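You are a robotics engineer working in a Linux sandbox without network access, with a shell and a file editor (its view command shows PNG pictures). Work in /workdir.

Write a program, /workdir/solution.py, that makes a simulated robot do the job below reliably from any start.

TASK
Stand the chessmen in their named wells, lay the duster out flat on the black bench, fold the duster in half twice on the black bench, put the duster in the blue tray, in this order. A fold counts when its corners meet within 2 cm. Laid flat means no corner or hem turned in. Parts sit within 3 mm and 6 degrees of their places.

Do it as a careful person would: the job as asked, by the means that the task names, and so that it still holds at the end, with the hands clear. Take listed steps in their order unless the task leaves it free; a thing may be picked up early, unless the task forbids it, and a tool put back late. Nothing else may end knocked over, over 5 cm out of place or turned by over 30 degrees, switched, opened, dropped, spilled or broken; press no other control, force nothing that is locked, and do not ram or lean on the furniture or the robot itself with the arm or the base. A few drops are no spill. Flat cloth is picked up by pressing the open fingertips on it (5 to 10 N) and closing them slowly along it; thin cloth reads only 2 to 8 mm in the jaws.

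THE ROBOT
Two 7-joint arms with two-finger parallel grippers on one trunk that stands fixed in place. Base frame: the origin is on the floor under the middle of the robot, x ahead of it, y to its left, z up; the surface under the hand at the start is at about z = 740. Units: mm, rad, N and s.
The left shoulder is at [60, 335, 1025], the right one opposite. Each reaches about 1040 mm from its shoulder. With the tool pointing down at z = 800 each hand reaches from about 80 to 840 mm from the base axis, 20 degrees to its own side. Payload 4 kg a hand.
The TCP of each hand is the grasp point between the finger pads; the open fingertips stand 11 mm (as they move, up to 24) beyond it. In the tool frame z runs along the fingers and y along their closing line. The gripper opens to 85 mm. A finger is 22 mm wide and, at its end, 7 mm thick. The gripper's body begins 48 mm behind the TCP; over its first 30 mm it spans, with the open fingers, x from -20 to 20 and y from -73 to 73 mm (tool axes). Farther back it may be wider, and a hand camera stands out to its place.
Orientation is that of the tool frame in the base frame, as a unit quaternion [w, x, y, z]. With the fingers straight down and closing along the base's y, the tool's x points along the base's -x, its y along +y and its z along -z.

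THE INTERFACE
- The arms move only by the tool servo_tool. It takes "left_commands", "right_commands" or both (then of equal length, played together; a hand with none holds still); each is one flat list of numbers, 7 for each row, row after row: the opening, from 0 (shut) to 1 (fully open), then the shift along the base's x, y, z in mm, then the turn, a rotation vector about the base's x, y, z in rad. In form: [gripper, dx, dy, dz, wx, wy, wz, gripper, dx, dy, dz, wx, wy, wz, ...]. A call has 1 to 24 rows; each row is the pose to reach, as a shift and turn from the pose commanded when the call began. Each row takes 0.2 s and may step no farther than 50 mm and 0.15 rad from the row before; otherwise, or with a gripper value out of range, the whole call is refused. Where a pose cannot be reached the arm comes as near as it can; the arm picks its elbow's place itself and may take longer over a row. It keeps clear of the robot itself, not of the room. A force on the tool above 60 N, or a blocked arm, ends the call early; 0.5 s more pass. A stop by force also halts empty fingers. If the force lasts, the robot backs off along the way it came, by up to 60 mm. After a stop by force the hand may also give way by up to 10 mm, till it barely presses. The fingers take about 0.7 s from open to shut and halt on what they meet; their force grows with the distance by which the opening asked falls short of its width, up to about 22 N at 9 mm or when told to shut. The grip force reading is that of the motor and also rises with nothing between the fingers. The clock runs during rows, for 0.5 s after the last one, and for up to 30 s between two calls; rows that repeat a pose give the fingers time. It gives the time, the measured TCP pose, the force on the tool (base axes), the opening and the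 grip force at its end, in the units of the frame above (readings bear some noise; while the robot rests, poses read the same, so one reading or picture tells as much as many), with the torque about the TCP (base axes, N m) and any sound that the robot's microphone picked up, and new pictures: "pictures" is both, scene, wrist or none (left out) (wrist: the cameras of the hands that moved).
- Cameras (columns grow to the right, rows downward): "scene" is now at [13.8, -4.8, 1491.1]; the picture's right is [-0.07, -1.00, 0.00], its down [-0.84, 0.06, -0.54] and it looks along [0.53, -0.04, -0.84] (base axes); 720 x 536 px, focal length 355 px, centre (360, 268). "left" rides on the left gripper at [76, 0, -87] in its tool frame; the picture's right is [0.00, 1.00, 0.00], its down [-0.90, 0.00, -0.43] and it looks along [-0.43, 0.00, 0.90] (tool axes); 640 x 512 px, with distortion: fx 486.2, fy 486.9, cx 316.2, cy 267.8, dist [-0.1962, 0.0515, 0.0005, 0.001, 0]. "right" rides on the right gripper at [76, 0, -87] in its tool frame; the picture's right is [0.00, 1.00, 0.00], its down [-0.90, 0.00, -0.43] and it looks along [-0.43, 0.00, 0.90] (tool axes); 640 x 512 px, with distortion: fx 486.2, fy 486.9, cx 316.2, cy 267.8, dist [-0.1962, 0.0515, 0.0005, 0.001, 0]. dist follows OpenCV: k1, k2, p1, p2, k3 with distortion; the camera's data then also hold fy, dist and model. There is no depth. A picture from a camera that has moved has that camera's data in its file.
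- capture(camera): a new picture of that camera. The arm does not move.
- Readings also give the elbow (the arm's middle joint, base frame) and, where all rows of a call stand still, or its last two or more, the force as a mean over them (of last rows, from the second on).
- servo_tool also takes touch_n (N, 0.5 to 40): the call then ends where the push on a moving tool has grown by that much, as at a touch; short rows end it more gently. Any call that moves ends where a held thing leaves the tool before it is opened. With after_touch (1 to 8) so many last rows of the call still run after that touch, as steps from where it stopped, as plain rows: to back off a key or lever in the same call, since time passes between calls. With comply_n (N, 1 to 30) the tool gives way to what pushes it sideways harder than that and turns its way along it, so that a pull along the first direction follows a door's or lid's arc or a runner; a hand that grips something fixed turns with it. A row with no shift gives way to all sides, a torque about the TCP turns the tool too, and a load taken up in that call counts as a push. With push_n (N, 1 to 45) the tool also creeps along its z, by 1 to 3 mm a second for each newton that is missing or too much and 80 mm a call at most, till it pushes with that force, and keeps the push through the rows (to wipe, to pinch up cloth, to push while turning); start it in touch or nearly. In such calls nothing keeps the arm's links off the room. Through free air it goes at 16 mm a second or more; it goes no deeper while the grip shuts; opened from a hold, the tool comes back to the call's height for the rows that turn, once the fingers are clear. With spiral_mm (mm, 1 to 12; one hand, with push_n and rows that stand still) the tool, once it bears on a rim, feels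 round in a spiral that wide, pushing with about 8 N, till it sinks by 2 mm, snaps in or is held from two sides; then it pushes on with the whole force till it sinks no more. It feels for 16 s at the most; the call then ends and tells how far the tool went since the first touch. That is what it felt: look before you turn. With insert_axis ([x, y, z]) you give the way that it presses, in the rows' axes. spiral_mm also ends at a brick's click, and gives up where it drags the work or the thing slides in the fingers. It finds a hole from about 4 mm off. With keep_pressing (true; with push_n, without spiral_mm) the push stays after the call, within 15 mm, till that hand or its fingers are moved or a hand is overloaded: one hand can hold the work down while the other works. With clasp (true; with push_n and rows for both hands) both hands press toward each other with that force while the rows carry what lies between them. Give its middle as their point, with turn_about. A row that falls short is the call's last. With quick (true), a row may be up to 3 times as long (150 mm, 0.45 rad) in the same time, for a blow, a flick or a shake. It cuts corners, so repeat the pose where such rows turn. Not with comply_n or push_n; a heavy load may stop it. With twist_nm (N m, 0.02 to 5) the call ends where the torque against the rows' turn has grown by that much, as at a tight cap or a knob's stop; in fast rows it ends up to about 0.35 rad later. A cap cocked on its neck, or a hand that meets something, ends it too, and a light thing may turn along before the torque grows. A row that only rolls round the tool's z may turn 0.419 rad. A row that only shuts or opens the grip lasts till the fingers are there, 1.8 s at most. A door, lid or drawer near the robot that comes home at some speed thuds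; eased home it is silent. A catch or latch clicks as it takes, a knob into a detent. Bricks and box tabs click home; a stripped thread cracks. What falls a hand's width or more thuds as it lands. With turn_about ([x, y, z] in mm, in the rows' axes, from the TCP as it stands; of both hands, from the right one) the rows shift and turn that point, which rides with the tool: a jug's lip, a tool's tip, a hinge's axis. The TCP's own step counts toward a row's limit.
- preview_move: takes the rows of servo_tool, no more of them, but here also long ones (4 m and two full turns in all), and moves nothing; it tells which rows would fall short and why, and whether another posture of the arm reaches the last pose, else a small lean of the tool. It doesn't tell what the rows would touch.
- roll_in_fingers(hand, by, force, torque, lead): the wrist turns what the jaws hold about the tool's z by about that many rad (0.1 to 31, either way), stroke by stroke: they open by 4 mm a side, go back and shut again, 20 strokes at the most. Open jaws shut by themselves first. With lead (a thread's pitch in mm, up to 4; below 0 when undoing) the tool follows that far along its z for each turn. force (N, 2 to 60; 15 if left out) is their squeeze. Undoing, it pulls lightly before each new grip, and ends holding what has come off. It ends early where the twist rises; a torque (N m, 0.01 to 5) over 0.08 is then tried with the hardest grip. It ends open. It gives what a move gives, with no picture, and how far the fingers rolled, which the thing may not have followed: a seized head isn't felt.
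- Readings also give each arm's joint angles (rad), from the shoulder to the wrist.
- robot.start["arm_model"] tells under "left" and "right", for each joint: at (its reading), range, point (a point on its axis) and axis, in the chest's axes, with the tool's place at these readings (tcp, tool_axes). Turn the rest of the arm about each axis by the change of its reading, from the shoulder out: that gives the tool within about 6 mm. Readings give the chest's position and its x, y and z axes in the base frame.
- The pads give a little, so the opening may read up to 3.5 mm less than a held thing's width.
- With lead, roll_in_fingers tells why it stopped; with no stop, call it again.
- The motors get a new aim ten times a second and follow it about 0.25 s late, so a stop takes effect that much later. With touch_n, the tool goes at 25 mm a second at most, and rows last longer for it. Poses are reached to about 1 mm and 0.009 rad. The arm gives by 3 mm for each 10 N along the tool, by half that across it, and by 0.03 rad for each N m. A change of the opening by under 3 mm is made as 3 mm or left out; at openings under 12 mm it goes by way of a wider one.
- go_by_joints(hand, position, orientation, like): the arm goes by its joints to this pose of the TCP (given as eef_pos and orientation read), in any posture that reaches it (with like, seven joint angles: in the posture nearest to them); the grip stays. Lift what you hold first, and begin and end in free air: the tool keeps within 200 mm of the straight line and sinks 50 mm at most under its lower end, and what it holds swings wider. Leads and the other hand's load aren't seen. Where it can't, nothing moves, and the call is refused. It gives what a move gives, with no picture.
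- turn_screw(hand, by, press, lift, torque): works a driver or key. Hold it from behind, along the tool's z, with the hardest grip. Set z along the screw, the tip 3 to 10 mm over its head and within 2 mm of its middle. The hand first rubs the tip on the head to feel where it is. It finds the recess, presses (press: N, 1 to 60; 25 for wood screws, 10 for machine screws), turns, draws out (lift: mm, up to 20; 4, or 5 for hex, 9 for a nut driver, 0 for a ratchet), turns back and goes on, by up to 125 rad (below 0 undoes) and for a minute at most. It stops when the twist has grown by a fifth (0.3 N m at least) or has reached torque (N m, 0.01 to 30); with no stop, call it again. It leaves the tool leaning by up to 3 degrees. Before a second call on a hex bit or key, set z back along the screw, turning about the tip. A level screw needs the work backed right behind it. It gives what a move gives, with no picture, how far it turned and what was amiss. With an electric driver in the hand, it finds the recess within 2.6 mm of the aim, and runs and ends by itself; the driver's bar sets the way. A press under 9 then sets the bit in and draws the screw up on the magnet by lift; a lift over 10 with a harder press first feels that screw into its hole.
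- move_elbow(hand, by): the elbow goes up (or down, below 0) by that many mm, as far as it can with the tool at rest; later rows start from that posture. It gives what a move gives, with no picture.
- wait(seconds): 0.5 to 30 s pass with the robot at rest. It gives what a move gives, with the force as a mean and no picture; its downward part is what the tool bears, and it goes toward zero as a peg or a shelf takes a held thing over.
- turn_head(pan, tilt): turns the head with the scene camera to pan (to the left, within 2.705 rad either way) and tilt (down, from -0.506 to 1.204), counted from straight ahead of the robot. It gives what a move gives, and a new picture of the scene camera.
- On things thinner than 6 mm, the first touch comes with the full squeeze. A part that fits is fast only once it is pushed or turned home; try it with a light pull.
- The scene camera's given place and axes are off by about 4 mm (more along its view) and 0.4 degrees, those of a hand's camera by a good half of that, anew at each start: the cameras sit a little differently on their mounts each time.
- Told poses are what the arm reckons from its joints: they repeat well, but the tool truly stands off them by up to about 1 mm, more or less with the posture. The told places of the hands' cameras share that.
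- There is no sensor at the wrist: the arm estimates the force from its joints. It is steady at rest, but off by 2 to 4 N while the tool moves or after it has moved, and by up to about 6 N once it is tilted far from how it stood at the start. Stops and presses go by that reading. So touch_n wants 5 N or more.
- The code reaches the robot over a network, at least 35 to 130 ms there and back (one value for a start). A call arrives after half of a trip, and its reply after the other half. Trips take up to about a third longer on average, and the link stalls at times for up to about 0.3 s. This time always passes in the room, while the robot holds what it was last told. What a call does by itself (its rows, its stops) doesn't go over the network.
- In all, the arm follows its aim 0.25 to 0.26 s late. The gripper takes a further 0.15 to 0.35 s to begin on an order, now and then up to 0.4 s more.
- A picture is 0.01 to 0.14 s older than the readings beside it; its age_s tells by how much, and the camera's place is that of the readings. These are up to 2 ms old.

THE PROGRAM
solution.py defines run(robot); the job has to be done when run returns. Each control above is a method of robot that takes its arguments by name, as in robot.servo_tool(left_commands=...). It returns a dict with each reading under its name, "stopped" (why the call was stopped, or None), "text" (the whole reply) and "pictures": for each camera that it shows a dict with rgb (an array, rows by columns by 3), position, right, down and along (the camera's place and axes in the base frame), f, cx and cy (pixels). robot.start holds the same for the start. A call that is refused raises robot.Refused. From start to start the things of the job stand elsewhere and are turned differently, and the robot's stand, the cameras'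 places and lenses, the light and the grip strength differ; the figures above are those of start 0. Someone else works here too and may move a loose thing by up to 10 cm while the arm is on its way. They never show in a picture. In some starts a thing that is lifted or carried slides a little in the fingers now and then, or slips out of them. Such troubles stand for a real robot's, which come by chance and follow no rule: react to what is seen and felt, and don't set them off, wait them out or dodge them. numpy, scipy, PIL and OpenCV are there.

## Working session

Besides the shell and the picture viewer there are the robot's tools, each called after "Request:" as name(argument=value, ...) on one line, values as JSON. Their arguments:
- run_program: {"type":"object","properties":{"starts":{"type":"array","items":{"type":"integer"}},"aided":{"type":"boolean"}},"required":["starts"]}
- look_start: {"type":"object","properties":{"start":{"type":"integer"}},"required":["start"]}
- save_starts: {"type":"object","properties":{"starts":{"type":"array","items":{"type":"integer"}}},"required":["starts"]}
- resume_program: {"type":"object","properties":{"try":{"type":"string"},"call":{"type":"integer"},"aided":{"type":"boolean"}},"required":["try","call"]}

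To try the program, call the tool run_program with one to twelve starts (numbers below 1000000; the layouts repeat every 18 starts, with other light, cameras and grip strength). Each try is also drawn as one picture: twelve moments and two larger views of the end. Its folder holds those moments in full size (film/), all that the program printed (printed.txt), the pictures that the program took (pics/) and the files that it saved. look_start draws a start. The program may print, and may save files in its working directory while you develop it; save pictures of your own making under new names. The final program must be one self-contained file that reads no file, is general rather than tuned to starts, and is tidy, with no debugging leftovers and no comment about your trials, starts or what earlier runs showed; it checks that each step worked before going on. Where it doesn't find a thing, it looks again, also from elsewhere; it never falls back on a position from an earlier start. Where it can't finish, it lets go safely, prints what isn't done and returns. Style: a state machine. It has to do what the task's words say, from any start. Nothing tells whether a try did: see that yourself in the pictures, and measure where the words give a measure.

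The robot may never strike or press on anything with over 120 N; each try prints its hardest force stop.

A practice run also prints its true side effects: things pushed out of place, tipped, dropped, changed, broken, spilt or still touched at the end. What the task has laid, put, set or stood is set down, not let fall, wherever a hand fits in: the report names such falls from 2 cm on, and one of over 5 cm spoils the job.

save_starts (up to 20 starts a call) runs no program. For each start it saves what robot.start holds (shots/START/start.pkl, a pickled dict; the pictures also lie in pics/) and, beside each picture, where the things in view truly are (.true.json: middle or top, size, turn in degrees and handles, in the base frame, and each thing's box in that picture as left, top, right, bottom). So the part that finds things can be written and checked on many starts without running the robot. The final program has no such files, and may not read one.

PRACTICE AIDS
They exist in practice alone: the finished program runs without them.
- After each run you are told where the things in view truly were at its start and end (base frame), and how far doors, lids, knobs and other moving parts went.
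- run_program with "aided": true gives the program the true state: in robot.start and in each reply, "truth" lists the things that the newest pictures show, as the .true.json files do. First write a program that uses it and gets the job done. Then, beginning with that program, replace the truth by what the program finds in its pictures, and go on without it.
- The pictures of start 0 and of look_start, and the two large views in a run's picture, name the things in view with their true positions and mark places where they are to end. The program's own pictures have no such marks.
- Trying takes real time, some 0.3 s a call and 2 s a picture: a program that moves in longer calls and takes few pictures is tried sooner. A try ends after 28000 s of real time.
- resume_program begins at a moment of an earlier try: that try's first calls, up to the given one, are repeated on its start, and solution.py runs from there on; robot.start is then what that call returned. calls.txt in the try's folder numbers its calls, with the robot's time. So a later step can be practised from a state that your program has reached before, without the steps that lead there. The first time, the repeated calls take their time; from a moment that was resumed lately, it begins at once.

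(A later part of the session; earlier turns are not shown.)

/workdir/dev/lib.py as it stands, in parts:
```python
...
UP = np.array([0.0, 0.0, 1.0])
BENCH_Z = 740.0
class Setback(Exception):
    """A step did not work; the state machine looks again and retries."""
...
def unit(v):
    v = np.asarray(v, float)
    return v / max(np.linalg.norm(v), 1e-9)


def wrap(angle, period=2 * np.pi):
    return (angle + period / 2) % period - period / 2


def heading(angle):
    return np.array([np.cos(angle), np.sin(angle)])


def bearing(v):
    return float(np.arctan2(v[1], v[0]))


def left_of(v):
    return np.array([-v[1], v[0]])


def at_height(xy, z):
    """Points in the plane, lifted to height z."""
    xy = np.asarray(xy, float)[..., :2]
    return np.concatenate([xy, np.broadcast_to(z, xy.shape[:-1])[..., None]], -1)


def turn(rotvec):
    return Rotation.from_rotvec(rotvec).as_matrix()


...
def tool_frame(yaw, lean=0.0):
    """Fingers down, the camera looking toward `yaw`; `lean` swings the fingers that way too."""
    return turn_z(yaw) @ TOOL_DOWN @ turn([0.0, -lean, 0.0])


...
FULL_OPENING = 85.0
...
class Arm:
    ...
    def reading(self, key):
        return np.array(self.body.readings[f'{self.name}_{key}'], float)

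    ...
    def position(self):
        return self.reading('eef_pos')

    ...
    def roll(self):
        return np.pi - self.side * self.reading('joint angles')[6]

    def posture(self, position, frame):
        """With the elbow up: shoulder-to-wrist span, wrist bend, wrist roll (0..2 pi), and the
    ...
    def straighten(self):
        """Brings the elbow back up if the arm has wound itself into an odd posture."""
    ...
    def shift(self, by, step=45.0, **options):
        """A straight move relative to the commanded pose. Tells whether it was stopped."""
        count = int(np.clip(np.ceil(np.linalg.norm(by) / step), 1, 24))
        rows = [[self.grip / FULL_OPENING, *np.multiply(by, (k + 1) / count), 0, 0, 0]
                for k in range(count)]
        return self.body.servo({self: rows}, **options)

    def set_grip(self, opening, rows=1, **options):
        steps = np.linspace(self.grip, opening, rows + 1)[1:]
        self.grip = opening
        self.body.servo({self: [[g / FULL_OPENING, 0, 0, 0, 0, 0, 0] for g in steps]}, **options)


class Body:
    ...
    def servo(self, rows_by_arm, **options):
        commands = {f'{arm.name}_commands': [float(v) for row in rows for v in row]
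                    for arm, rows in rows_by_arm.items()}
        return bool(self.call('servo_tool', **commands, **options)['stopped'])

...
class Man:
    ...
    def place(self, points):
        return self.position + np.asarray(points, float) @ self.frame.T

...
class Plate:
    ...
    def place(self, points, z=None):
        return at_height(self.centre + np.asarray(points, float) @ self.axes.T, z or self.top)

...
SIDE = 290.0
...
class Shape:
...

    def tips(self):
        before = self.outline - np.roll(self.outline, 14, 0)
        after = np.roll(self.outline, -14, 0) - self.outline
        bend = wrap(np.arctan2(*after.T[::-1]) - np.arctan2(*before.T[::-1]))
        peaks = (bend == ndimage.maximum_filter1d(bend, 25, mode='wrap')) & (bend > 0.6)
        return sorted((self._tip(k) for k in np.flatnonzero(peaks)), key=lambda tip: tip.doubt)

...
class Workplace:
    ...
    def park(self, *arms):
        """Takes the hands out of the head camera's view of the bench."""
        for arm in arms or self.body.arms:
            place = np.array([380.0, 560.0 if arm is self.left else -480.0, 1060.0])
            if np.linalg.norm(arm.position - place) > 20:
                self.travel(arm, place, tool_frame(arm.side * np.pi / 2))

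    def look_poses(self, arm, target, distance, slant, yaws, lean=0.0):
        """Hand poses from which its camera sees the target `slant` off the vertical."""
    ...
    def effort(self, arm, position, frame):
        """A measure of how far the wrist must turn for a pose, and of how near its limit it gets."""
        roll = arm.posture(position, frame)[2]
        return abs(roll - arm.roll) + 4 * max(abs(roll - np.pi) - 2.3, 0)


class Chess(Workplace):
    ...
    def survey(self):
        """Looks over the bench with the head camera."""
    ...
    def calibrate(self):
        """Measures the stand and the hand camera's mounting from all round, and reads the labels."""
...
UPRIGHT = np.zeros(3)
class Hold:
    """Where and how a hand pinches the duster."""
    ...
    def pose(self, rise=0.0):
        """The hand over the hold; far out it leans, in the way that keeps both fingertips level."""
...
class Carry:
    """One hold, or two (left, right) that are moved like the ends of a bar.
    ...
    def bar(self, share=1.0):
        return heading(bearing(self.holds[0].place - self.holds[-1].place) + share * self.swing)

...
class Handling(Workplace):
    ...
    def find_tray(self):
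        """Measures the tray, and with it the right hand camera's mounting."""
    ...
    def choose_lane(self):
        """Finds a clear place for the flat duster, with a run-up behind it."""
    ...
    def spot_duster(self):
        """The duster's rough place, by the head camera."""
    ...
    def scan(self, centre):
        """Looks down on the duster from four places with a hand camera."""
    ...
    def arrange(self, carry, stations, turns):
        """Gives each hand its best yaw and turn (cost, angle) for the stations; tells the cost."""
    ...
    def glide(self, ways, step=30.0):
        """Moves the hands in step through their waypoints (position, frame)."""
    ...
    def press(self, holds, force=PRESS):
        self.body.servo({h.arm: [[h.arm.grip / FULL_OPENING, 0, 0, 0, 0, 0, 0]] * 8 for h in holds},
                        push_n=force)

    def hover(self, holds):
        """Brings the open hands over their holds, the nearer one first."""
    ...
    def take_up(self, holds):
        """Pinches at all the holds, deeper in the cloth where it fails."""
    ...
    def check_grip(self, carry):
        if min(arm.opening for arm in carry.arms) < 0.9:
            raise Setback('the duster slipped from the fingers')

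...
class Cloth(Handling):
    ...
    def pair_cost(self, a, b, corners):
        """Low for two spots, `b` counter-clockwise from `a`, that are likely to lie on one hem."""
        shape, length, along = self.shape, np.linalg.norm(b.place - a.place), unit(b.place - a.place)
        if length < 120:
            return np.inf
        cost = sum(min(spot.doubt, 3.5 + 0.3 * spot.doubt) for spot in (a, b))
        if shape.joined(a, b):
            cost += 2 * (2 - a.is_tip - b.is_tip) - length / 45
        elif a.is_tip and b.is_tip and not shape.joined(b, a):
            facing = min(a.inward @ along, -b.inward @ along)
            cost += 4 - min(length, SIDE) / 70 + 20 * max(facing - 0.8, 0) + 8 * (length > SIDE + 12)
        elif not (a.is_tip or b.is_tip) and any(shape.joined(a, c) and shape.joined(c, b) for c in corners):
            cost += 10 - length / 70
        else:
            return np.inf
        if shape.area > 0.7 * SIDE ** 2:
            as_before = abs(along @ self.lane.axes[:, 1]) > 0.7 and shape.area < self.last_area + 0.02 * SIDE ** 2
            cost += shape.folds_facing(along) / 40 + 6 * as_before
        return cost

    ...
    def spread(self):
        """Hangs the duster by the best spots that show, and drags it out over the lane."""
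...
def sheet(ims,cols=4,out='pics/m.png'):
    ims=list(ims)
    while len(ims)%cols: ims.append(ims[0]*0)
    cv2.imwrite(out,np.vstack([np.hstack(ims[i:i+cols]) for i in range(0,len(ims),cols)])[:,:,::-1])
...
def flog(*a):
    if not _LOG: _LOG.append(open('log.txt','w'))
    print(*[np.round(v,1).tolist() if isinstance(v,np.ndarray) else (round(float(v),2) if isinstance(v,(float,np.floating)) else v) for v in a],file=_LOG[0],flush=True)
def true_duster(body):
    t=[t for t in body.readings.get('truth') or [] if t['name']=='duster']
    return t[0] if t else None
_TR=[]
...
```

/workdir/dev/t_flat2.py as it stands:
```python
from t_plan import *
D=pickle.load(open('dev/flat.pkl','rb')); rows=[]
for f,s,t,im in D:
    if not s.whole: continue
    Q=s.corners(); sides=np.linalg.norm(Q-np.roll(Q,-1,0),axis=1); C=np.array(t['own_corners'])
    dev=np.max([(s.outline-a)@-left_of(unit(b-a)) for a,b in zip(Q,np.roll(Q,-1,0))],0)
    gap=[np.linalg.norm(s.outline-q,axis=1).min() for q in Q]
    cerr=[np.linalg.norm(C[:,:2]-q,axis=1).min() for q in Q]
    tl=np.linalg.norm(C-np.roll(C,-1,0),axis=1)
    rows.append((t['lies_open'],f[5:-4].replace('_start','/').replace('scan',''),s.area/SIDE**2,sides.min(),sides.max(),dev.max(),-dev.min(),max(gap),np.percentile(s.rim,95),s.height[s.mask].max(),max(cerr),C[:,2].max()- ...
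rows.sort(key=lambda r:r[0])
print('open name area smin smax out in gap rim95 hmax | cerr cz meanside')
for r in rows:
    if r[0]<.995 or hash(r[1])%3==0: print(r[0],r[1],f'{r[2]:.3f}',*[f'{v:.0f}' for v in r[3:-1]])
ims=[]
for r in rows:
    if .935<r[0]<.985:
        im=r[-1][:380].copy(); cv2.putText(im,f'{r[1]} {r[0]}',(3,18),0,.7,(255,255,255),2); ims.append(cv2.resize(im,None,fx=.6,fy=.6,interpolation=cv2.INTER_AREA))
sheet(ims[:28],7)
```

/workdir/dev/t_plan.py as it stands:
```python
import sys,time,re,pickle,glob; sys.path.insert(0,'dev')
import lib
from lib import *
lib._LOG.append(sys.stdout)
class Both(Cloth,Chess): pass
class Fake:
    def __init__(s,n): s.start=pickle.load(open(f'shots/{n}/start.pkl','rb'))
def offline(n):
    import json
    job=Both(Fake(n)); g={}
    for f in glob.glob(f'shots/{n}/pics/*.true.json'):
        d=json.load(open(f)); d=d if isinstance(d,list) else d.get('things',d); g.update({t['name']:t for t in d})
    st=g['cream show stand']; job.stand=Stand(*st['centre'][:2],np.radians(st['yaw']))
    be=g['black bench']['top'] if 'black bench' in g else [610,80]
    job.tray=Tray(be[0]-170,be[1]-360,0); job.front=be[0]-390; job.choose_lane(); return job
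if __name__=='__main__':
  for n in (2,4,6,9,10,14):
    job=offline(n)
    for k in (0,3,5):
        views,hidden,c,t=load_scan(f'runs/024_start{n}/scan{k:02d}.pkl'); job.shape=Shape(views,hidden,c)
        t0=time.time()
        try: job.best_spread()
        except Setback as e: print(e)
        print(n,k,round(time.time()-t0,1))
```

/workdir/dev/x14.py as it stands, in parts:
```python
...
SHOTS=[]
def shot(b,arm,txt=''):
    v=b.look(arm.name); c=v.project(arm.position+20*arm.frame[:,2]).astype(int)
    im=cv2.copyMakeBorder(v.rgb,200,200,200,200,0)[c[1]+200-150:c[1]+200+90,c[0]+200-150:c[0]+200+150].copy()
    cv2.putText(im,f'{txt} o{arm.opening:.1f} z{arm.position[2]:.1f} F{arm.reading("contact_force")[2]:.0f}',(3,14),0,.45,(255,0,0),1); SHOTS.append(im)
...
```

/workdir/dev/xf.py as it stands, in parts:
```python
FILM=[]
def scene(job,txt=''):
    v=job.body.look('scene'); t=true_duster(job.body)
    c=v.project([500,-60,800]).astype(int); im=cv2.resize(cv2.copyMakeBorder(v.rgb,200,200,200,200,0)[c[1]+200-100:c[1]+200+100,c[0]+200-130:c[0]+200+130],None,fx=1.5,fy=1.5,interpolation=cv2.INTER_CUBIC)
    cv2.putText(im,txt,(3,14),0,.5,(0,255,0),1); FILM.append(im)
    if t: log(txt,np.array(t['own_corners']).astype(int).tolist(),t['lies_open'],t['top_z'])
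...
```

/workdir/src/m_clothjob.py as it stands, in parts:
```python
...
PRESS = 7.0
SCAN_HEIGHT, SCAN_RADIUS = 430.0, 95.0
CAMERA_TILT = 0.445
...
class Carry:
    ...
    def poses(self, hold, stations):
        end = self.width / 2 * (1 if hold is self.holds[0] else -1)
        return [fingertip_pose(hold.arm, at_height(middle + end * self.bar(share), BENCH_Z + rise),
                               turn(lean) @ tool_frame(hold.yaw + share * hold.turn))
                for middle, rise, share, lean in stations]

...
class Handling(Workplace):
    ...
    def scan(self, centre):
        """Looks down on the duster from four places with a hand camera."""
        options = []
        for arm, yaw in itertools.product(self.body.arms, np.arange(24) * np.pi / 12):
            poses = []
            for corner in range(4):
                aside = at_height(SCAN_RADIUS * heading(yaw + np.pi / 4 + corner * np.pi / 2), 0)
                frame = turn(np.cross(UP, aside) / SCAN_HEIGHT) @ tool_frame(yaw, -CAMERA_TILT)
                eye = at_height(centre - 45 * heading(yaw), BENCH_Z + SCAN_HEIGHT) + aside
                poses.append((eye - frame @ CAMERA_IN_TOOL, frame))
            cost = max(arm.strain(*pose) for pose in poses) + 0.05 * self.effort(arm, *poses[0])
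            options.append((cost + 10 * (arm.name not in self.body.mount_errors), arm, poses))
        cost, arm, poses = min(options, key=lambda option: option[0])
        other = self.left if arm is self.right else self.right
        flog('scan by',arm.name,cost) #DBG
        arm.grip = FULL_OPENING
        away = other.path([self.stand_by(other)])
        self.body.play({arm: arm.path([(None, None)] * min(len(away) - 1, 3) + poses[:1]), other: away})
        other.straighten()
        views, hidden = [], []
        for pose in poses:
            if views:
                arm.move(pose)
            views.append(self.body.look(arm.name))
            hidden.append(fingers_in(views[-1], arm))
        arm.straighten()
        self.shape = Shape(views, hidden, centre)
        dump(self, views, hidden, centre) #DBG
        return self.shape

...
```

View /workdir/pics/m.png

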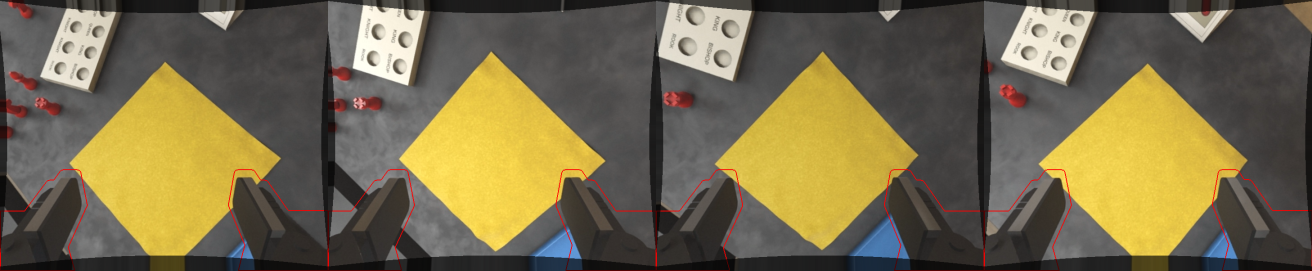

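```bash
cd /workdir && python3 - <<'EOF'
p='src/m_clothjob.py'; s=open(p).read()
s=s.replace("""                frame = turn(np.cross(UP, aside) / SCAN_HEIGHT) @ tool_frame(yaw, -CAMERA_TILT)
                eye = at_height(centre - 45 * heading(yaw), BENCH_Z + SCAN_HEIGHT) + aside
""","""                frame = turn(np.cross(UP, aside) / SCAN_HEIGHT) @ tool_frame(yaw + 0.12 * (corner - 1.5), -CAMERA_TILT)
                eye = at_height(centre + 38 * heading(yaw), BENCH_Z + SCAN_HEIGHT) + aside
""")
s=s.replace("""+ 0.05 * self.effort(arm, *poses[0])
""","""+ 0.05 * self.effort(arm, *poses[0])
            cost += 0.15 * abs(np.cos(2 * yaw))
""")
s=s.replace("SCAN_HEIGHT, SCAN_RADIUS = 430.0, 95.0","SCAN_HEIGHT, SCAN_RADIUS = 440.0, 95.0")
open(p,'w').write(s)
EOF
sed -i 's/    if not s.whole: continue//' dev/t_flat2.py; python3 dev/t_flat2.py | awk 'NR==1 || NR%2==0' | head -60
```

```text
open name area smin smax out in gap rim95 hmax | cerr cz meanside
0.91 033/15/10 0.931 264 294 11 14 8 7 19 26 11 276
0.91 033/6/07 0.933 266 289 9 6 4 7 15 15 2 279
0.91 033/9/07 0.930 276 287 8 21 29 8 16 10 19 280
0.91 034/0/05 0.921 269 292 13 30 27 7 18 13 20 283
0.93 033/9/05 0.946 270 294 6 18 24 5 15 23 12 280
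0.93 034/6/13 0.953 267 294 5 21 6 4 31 5 10 282
0.94 034/0/03 0.951 259 297 17 27 38 6 18 19 7 284
0.94 034/14/15 0.975 263 297 20 9 12 6 18 33 10 283
0.94 034/20/12 0.960 252 298 11 13 8 9 16 45 5 278
0.94 034/4/14 0.963 280 293 5 29 41 13 21 79 2 261
0.95 034/10/14 0.943 277 294 6 34 41 8 23 90 1 261
0.95 034/14/09 0.967 258 304 7 14 12 8 21 31 1 273
0.95 034/22/12 0.982 276 294 10 6 8 3 11 14 2 287
0.95 034/4/12 0.982 273 294 7 6 7 7 63 8 1 285
0.96 033/6/09 0.989 280 295 5 7 7 4 7 8 1 290
0.96 034/27/07 0.990 273 296 18 13 5 6 16 23 5 289
0.97 033/9/09 0.984 283 292 6 24 5 7 12 6 9 288
0.97 034/0/11 0.989 284 291 4 18 9 6 14 13 3 285
0.97 034/14/07 0.993 285 293 5 17 6 5 10 8 8 289
0.97 034/27/05 0.989 283 293 7 5 6 4 9 7 1 288
0.97 034/6/07 1.017 285 296 3 6 6 3 14 6 10 289
0.97 034/6/09 0.990 279 297 5 27 38 8 14 76 7 265
0.98 034/0/13 0.996 287 293 4 22 31 6 12 66 2 269
0.98 034/14/11 1.008 286 296 3 6 7 5 8 12 13 285
0.98 034/15/04 0.979 283 299 3 37 45 5 19 19 24 285
0.98 034/2/07 1.017 289 295 4 11 6 5 8 7 5 291
0.98 034/27/11 1.012 284 299 8 9 11 5 19 18 7 290
0.98 034/4/08 1.014 288 297 2 5 7 6 16 6 3 286
0.98 034/6/05 1.007 278 296 8 20 10 4 7 6 7 291
0.99 034/0/15 1.005 285 297 6 25 6 4 9 7 2 291
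0.99 034/10/08 1.019 289 298 3 16 22 5 22 14 22 289
0.99 034/14/05 1.023 286 299 4 18 19 4 8 5 9 292
0.99 034/15/08 1.035 290 298 2 3 4 6 14 4 13 293
0.99 034/15/12 0.997 289 295 5 38 7 5 13 8 16 287
0.99 034/2/05 0.995 285 294 6 8 8 4 11 10 5 287
0.99 034/2/13 1.013 289 296 6 21 4 4 7 7 6 293
0.99 034/20/10 1.020 289 295 3 16 22 5 12 43 7 278
0.99 034/27/09 1.024 289 297 3 5 7 6 21 7 11 292
0.99 034/9/04 1.013 282 301 3 4 4 7 12 4 13 291
0.99 034/9/12 0.989 261 301 11 10 14 6 68 36 4 290
1.0 034/0/10 1.021 284 299 4 19 3 4 7 4 3 294
1.0 034/14/13 1.026 289 296 5 7 6 3 8 10 13 289
1.0 034/15/06 1.039 291 298 2 3 4 3 12 8 17 293
1.0 034/20/06 1.038 291 298 2 5 4 4 12 6 11 294
1.0 034/27/13 1.034 292 299 3 6 6 4 6 7 4 293
1.0 034/6/11 1.021 290 295 4 4 5 4 6 5 10 290
1.0 034/9/09 1.042 292 300 2 16 23 3 6 3 6 297
```

```bash
cd /workdir && cat > dev/t.py <<'EOF'
from t_plan import *
D=pickle.load(open('dev/flat.pkl','rb')); ims=[]
for f,s,t,im in D:
    n=f[5:-4].replace('_start','/').replace('scan','')
    if n in '034/20/10 034/0/13 034/4/12 034/22/12 034/27/07 034/6/07 034/15/08 034/15/06 034/27/11 034/9/12 034/10/08 034/14/11'.split():
        im=im.copy(); cv2.putText(im,f'{n} {t["lies_open"]}',(3,18),0,.7,(255,255,255),2); ims.append(cv2.resize(im,None,fx=.66,fy=.66,interpolation=cv2.INTER_AREA))
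sheet(ims,6)
EOF
python3 dev/t.py
```

```text
(no output)
```

View /workdir/pics/m.png

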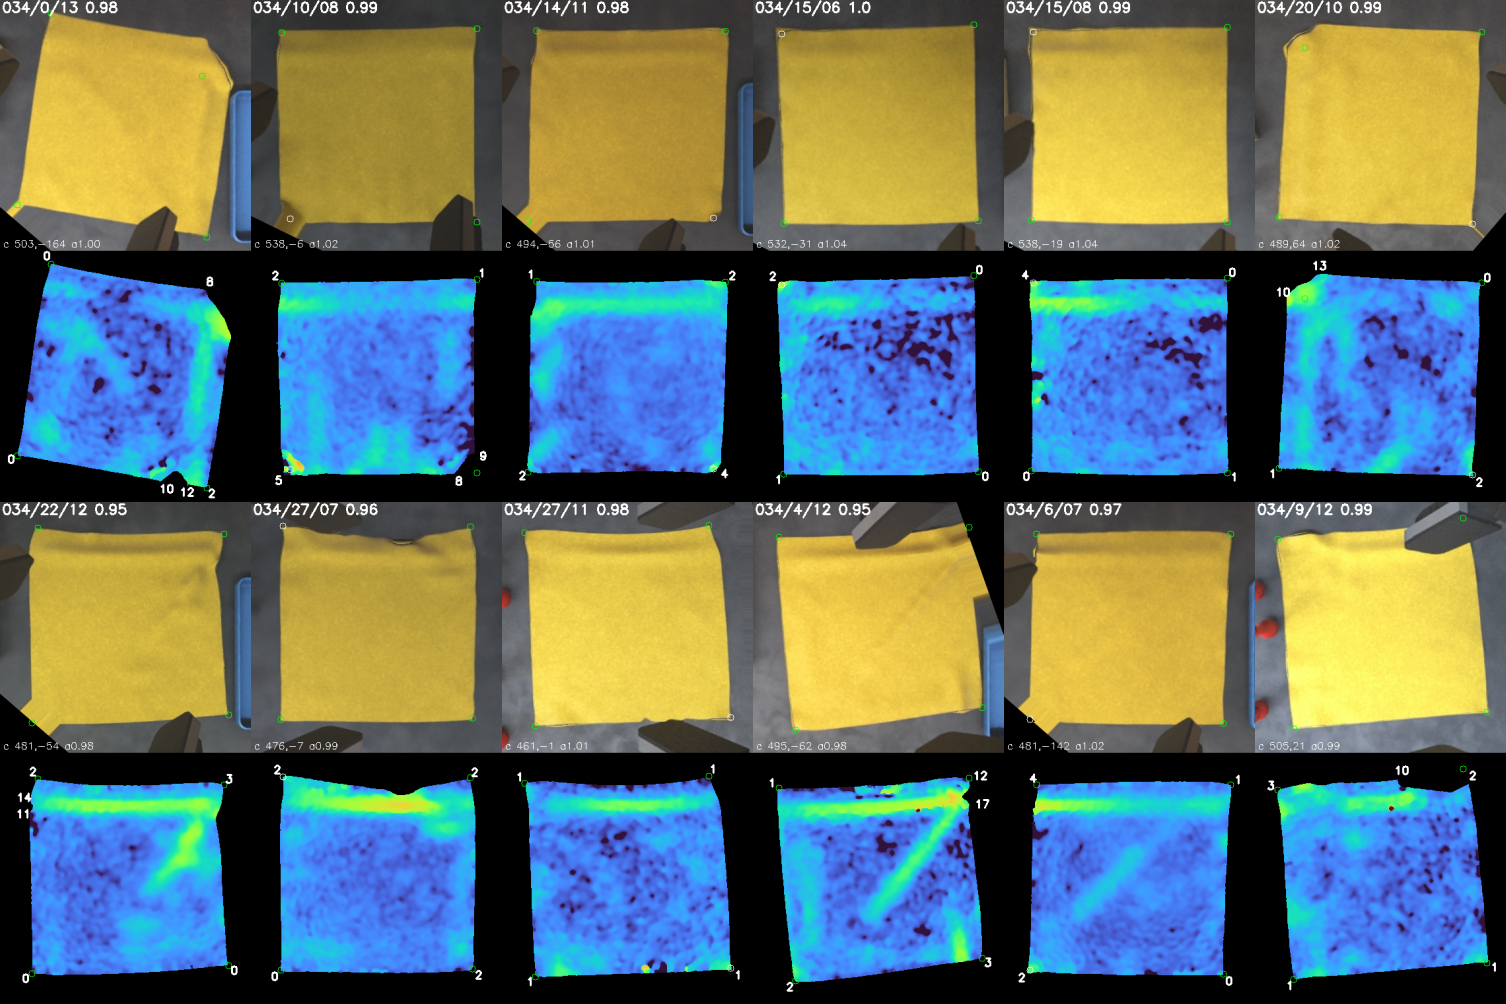

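```bash
cd /workdir && python3 - <<'EOF'
p='src/h_duster.py'; s=open(p).read()
s=s.replace('''    def tips(self):''','''    def unevenness(self):
        """Under one if the duster lies flat: a full square with no corner or hem turned in."""
        corners = self.corners()
        sides = np.roll(corners, -1, 0) - corners
        lengths = np.linalg.norm(sides, axis=1)
        beyond = np.max([(self.outline - a) @ -left_of(unit(side)) for a, side in zip(corners, sides)], 0)
        missing = max(np.linalg.norm(self.outline - corner, axis=1).min() for corner in corners)
        skew = np.abs(np.sum(sides * np.roll(sides, 1, 0), 1)).max() / SIDE ** 2
        marks = [(SIDE + 3 - lengths.min()) / 13, np.abs(beyond).max() / 9, missing / 8, skew / 0.1,
                 np.percentile(self.height[self.mask], 99.5) / 12]
        flog('uneven',np.round(marks,2).tolist()) #DBG
        return max(marks)

    def tips(self):''')
open(p,'w').write(s)

p='src/m_clothjob.py'; s=open(p).read()
s=s.replace("cost += 2 * (2 - a.is_tip - b.is_tip) - length / 45","cost += (2 + 2 * (shape.area > 0.85 * SIDE ** 2)) * (2 - a.is_tip - b.is_tip) - length / 45")
s+='''
    def plan_fold(self, ends, arms, opening, goal, travel, lean):
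        """Cost, carry and stations for lifting the duster by a crease and laying it down doubled."""
        holds = [Hold(arm, end + 17 * unit(other - end), unit(other - end), opening)
                 for arm, end, other in zip(arms, ends, ends[::-1])]
        carry, length = Carry(holds), SIDE / 2 - opening / 2
        carry.swing = wrap(bearing(left_of(travel)) - bearing(carry.bar(0)), np.pi)
        end, axis = goal + (SIDE / 4 - opening / 2) * travel, at_height(lean * left_of(travel), 0)
        profile = [(length + 62, length + 25, 0), (length + 32, length - 10, 0.1), (length - 38, length - 62, 0.5),
                   (28, 28, 0.9), (0, 9, 1)]
        laying = [(end - back * travel, rise, 1, share * axis) for back, rise, share in profile]
        rising = [(carry.middle, rise, 0, UPRIGHT) for rise in (70, length + 30)]
        rising += [(carry.middle + gone * (laying[0][0] - carry.middle), length + 30, gone, UPRIGHT) for gone in (0.5, 1)]
        leaving = [(end + ahead * travel, rise, 1, axis) for ahead, rise in ((opening * 0.7, 14), (opening + 5, 50))]
        cost = self.arrange(carry, rising + laying + leaving, [[(0, carry.swing)]] * 2)
        return cost + 0.5 * abs(carry.swing), carry, rising, laying, leaving

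    def fold(self, count):
        """Folds the duster in half for the first or the second time."""
        corners = self.shape.corners()
        middles = (corners + np.roll(corners, -1, 0)) / 2
        creases = sorted((middles[0::2], middles[1::2]), key=lambda ends: np.linalg.norm(ends[0] - ends[1]))
        forward, across = self.lane.axes.T
        if count == 1:
            opening, ways = 44, [(0, self.lane.centre, forward), (1.5, self.lane.centre, across)]
        else:
            creases, opening = creases[:1], 70
            goal = np.array([self.tray.centre[0], self.lane.centre[1]])
            ways = [(0, goal, np.array([0.0, -1.0])), (3, self.lane.centre, forward)]
        best = (np.inf,)
        for ends, order, (extra, goal, travel), lean in itertools.product(creases, (1, -1), ways, (0.5, 0.3, 0.1)):
            cost, *plan = self.plan_fold(ends[::order], self.body.arms, opening, goal, travel, lean)
            cost += extra + 2 * (0.5 - lean)
            if cost < best[0]:
                best = (cost, travel, *plan)
                said=(cost,travel,lean,plan[0].swing) #DBG
        if best[0] == np.inf:
            raise Setback('the duster cannot be folded where it lies')
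        flog(' fix fold',*said) #DBG
        _, self.travel_way, carry, rising, laying, leaving = best
        self.take_up(carry.holds)
        self.glide(carry.ways(rising), 25)
        self.check_grip(carry)
        self.glide(carry.ways(laying), 20)
        for arm in carry.arms:
            arm.grip = 8 + 8 * count
        self.body.servo({arm: [[arm.grip / FULL_OPENING, 0, 0, 0, 0, 0, 0]] * 2 for arm in carry.arms})
        self.glide(carry.ways(leaving), 14)
        self.glide(carry.ways([(leaving[-1][0], 170, 1, UPRIGHT)]), 40)
'''
open(p,'w').write(s)
p='src/k_chessjob.py'; s=open(p).read()
s=s.replace("""                self.travel(arm, place, tool_frame(arm.side * np.pi / 2))
""","""                self.travel(arm, place, tool_frame(arm.side * np.pi / 2))
                arm.straighten()
""")
open(p,'w').write(s)
EOF
cat > dev/e_fold.py <<'EOF'
class Both(Cloth,Chess): pass
def gaps(b):
    t=true_duster(b); C=np.array(t['own_corners']); d=np.linalg.norm(C[:,None]-C,axis=2)[np.triu_indices(4,1)]
    return np.sort(d).round().astype(int).tolist(),t['lies_open'],t['top_z']
def transfer(job,variant):
    b=job.body; arm=job.right; Q=job.shape.corners(); M=(Q+np.roll(Q,-1,0))/2; c=Q.mean(0)
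    k=np.argmax((M-c)@job.travel_way); out=unit(M[k]-c); f,o,F,tilt=[(6,64,9,0),(10,80,9,0),(-12,50,8,.08),(31,84,9,0)][variant]
    if variant==3: f=np.linalg.norm(M[k]-c)-42
    h=Hold(arm,M[k]-(f+o/2)*out,-out,o,left_of(out)); h.yaw=min((h.yaw,h.yaw+np.pi),key=lambda y:abs(arm.posture(at_height(h.place,770),tool_frame(y))[2]-np.pi))
    job.hover([h]); T=turn(at_height(tilt*left_of(out),0))
    job.glide({arm:[(h.pose(35)[0],T@h.pose()[1])]}); job.glide({arm:[(h.pose(12)[0],T@h.pose()[1])]},10); job.press([h],F); shot(b,arm,'press')
    way=-out*o/2*(variant!=3); ops=[*np.linspace(o,20,int(o/9))[1:],0]
    b.servo({arm:[[q/85,*way*(1-q/o),0,0,0,0] for q in ops]},push_n=F); arm.grip=0; shot(b,arm,'shut')
    here=arm.position[:2]; H=75 if variant==3 else 48; fr=arm.frame; z=lambda r:BENCH_Z+24+r
    job.glide({arm:[(at_height(here+12*out*(variant!=3),z(H)),fr)]},12); shot(b,arm,'up'); scene(job,'up'); o1=arm.opening
    t=job.tray.centre; sw=wrap(-np.pi/2-bearing(out)); fr2=tool_frame(h.yaw+sw); y=np.array([0,-1.])
    end=t+(0 if variant==3 else 73-(f+o))*y
    job.glide({arm:[(at_height(t-100*y,z(H)),fr2)]},15); scene(job,'rim'); shot(b,arm,'rim')
    if variant==3: job.glide({arm:[(at_height(end,z(H)),fr2),(at_height(end,z(16)),fr2)]},12)
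    else: job.glide({arm:[(at_height(t-40*y,z(H)),fr2),(at_height(end+6*y,z(28)),fr2),(at_height(end,z(16)),fr2)]},12)
    scene(job,'in'); job.press([h],5); shot(b,arm,'down')
    b.servo({arm:[[q/85,*(y*q/2*(variant!=3)),0,0,0,0] for q in np.linspace(20,o,6)]},push_n=5); arm.grip=o; shot(b,arm,'open')
    arm.shift(100*UP,step=20); shot(b,arm,'after')
    return o1
def run(robot):
    job=Both(robot); b=job.body; L,R=b.arms; job.note=''
    job.survey(); job.calibrate(); job.park(L); job.find_tray(); job.park(R); job.choose_lane()
    c=job.spot_duster(); hist=[]; N=9; variant=int(abs(R.reading('joint angles')[0]*1e4+robot.start['pictures']['scene']['f']*1e2))%4
    def look(c):
        s=job.scan(c)
        if not s.whole or np.linalg.norm(s.centre-c)>110: s=job.scan((s.outline.min(0)+s.outline.max(0))/2)
        flog('CALL',_TR[1]); return s
    for it in range(N+1):
      try:
        s=look(c); t=true_duster(b); hist.append(f"{t['lies_open']:.2f}" if t else '?')
        if s.unevenness()<1+.05*it or it==N: break
        job.note=''; job.spread(); hist.append('['+job.note+']'); c=job.lane.centre
      except Setback as e:
        hist.append('[ERR'+job.note+']'); flog('ERR',e)
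        for a in b.arms:
            if a.grip<5 and a.opening>.9: a.shift((790-a.position[2])*UP) if a.position[2]>800 else None
        for a in b.arms: a.set_grip(60); a.shift(max(950-a.position[2],10)*UP); a.straighten()
        job.park(); c=job.spot_duster()
    print(*hist,round(_time.time()-_T0))
    try:
        for n in (1,2):
            job.fold(n); s=look(job.lane.centre); Q=s.corners(); print('fold',n,gaps(b),np.linalg.norm(Q-np.roll(Q,-1,0),axis=1).round())
        o=transfer(job,variant); s=look(job.tray.centre); print('tray',variant,'o',o,gaps(b),(s.centre-job.tray.centre).round())
    except Setback as e: print('ERR',e)
    if SHOTS: sheet(SHOTS,7,'shots.png'); sheet(FILM,3,'scenes.png')
EOF
sed -i '/^    if t: log(txt/d' dev/xf.py
dev/build.sh dev/x14.py dev/xf.py dev/e_fold.py
cat > dev/t.py <<'EOF'
from t_plan import *
import lib
class Q:
    def __init__(s,c): s.c=np.array(c,float)
    def corners(s): return s.c
for n in (0,2,4,6,9,10,12,3,13,7,1):
    job=offline(n); job.take_up=lambda h:1/0
    for cnt,half in ((1,(145,145)),(2,(73,145))):
        job.shape=Q(job.lane.place(np.array([(1,1),(-1,1),(-1,-1),(1,-1)])*half,740)[:,:2])
        try: job.fold(cnt)
        except ZeroDivisionError: pass
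        except Setback as e: print(e)
EOF
python3 dev/t.py | paste - - - | cut -c1-190
```

```text
lane [494.0, -140.0, -0.1] -8.0 -294.38 330.0 0.72	 fix fold 1.35 [1.0, -0.1] 0.5 0.0	the duster cannot be folded where it lies
lane [466.0, 30.0, 0.0] 0.0 -246.0 330.0 0.14	 fix fold 0.74 [1.0, 0.0] 0.3 0.0	the duster cannot be folded where it lies
lane [466.0, -50.0, 0.0] 0.0 -246.0 330.0 0.5	 fix fold 0.9 [1.0, 0.0] 0.3 0.0	the duster cannot be folded where it lies
lane [480.0, -140.0, 0.0] 0.0 -260.0 330.0 0.37	 fix fold 1.41 [1.0, 0.0] 0.1 0.0	the duster cannot be folded where it lies
lane [474.0, 0.0, 0.0] 0.0 -204.0 330.0 0.08	 fix fold 0.63 [1.0, 0.0] 0.3 0.0	the duster cannot be folded where it lies
lane [524.0, -10.0, 0.0] 0.0 -204.0 330.0 0.18	 fix fold 0.95 [1.0, 0.0] 0.1 0.0	the duster cannot be folded where it lies
lane [466.0, -250.0, 0.0] 0.0 -246.0 330.0 1.15	 fix fold 3.64 [0.0, 1.0] 0.5 -1.57	the duster cannot be folded where it lies
lane [480.0, -100.0, 0.0] 0.0 -260.0 330.0 0.79	 fix fold 1.31 [1.0, 0.0] 0.1 0.0	the duster cannot be folded where it lies
lane [488.0, -50.0, 0.0] 0.0 -218.0 330.0 0.85	 fix fold 1.16 [1.0, 0.0] 0.1 0.0	the duster cannot be folded where it lies
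lane [474.0, -40.0, 0.0] 0.0 -204.0 330.0 0.04	 fix fold 0.85 [1.0, 0.0] 0.3 0.0	the duster cannot be folded where it lies
lane [466.0, 50.0, 0.0] 0.0 -246.0 330.0 0.08	 fix fold 0.87 [1.0, 0.0] 0.3 0.0	the duster cannot be folded where it lies
```

```bash
cd /workdir && wc -l src/*.py dev/*.py && cat dev/build.sh
```

```text
    76 src/a_head.py
   194 src/b_arm.py
    63 src/c_view.py
    99 src/d_colour.py
   171 src/e_chess.py
   198 src/f_stand.py
   115 src/g_hand.py
   191 src/h_duster.py
   382 src/k_chessjob.py
   497 src/m_clothjob.py
    84 dev/cl.py
     3 dev/crops.py
    67 dev/dbg.py
    30 dev/e.py
     4 dev/e_chess.py
    22 dev/e_flat.py
    50 dev/e_fold.py
    26 dev/layouts.py
  2053 dev/lib.py
    14 dev/mont.py
    18 dev/scans.py
    20 dev/seq.py
    12 dev/t.py
     9 dev/t_flat.py
    19 dev/t_flat2.py
    23 dev/t_pieces.py
    16 dev/t_pinch.py
    24 dev/t_plan.py
    17 dev/t_plan2.py
    19 dev/t_stand.py
     4 dev/tips.py
    10 dev/wr.py
    26 dev/x14.py
    17 dev/x7.py
    33 dev/xf.py
    68 dev/xlib.py
  4674 total
#!/bin/bash
# build.sh [experiment.py ...] : concatenates the sources into solution.py
cd /workdir
cat src/*.py dev/dbg.py > dev/lib.py
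if [ -n "$1" ]; then cat dev/lib.py "$@" > solution.py; else cat src/*.py > solution.py; fi
python3 -m py_compile solution.py
```

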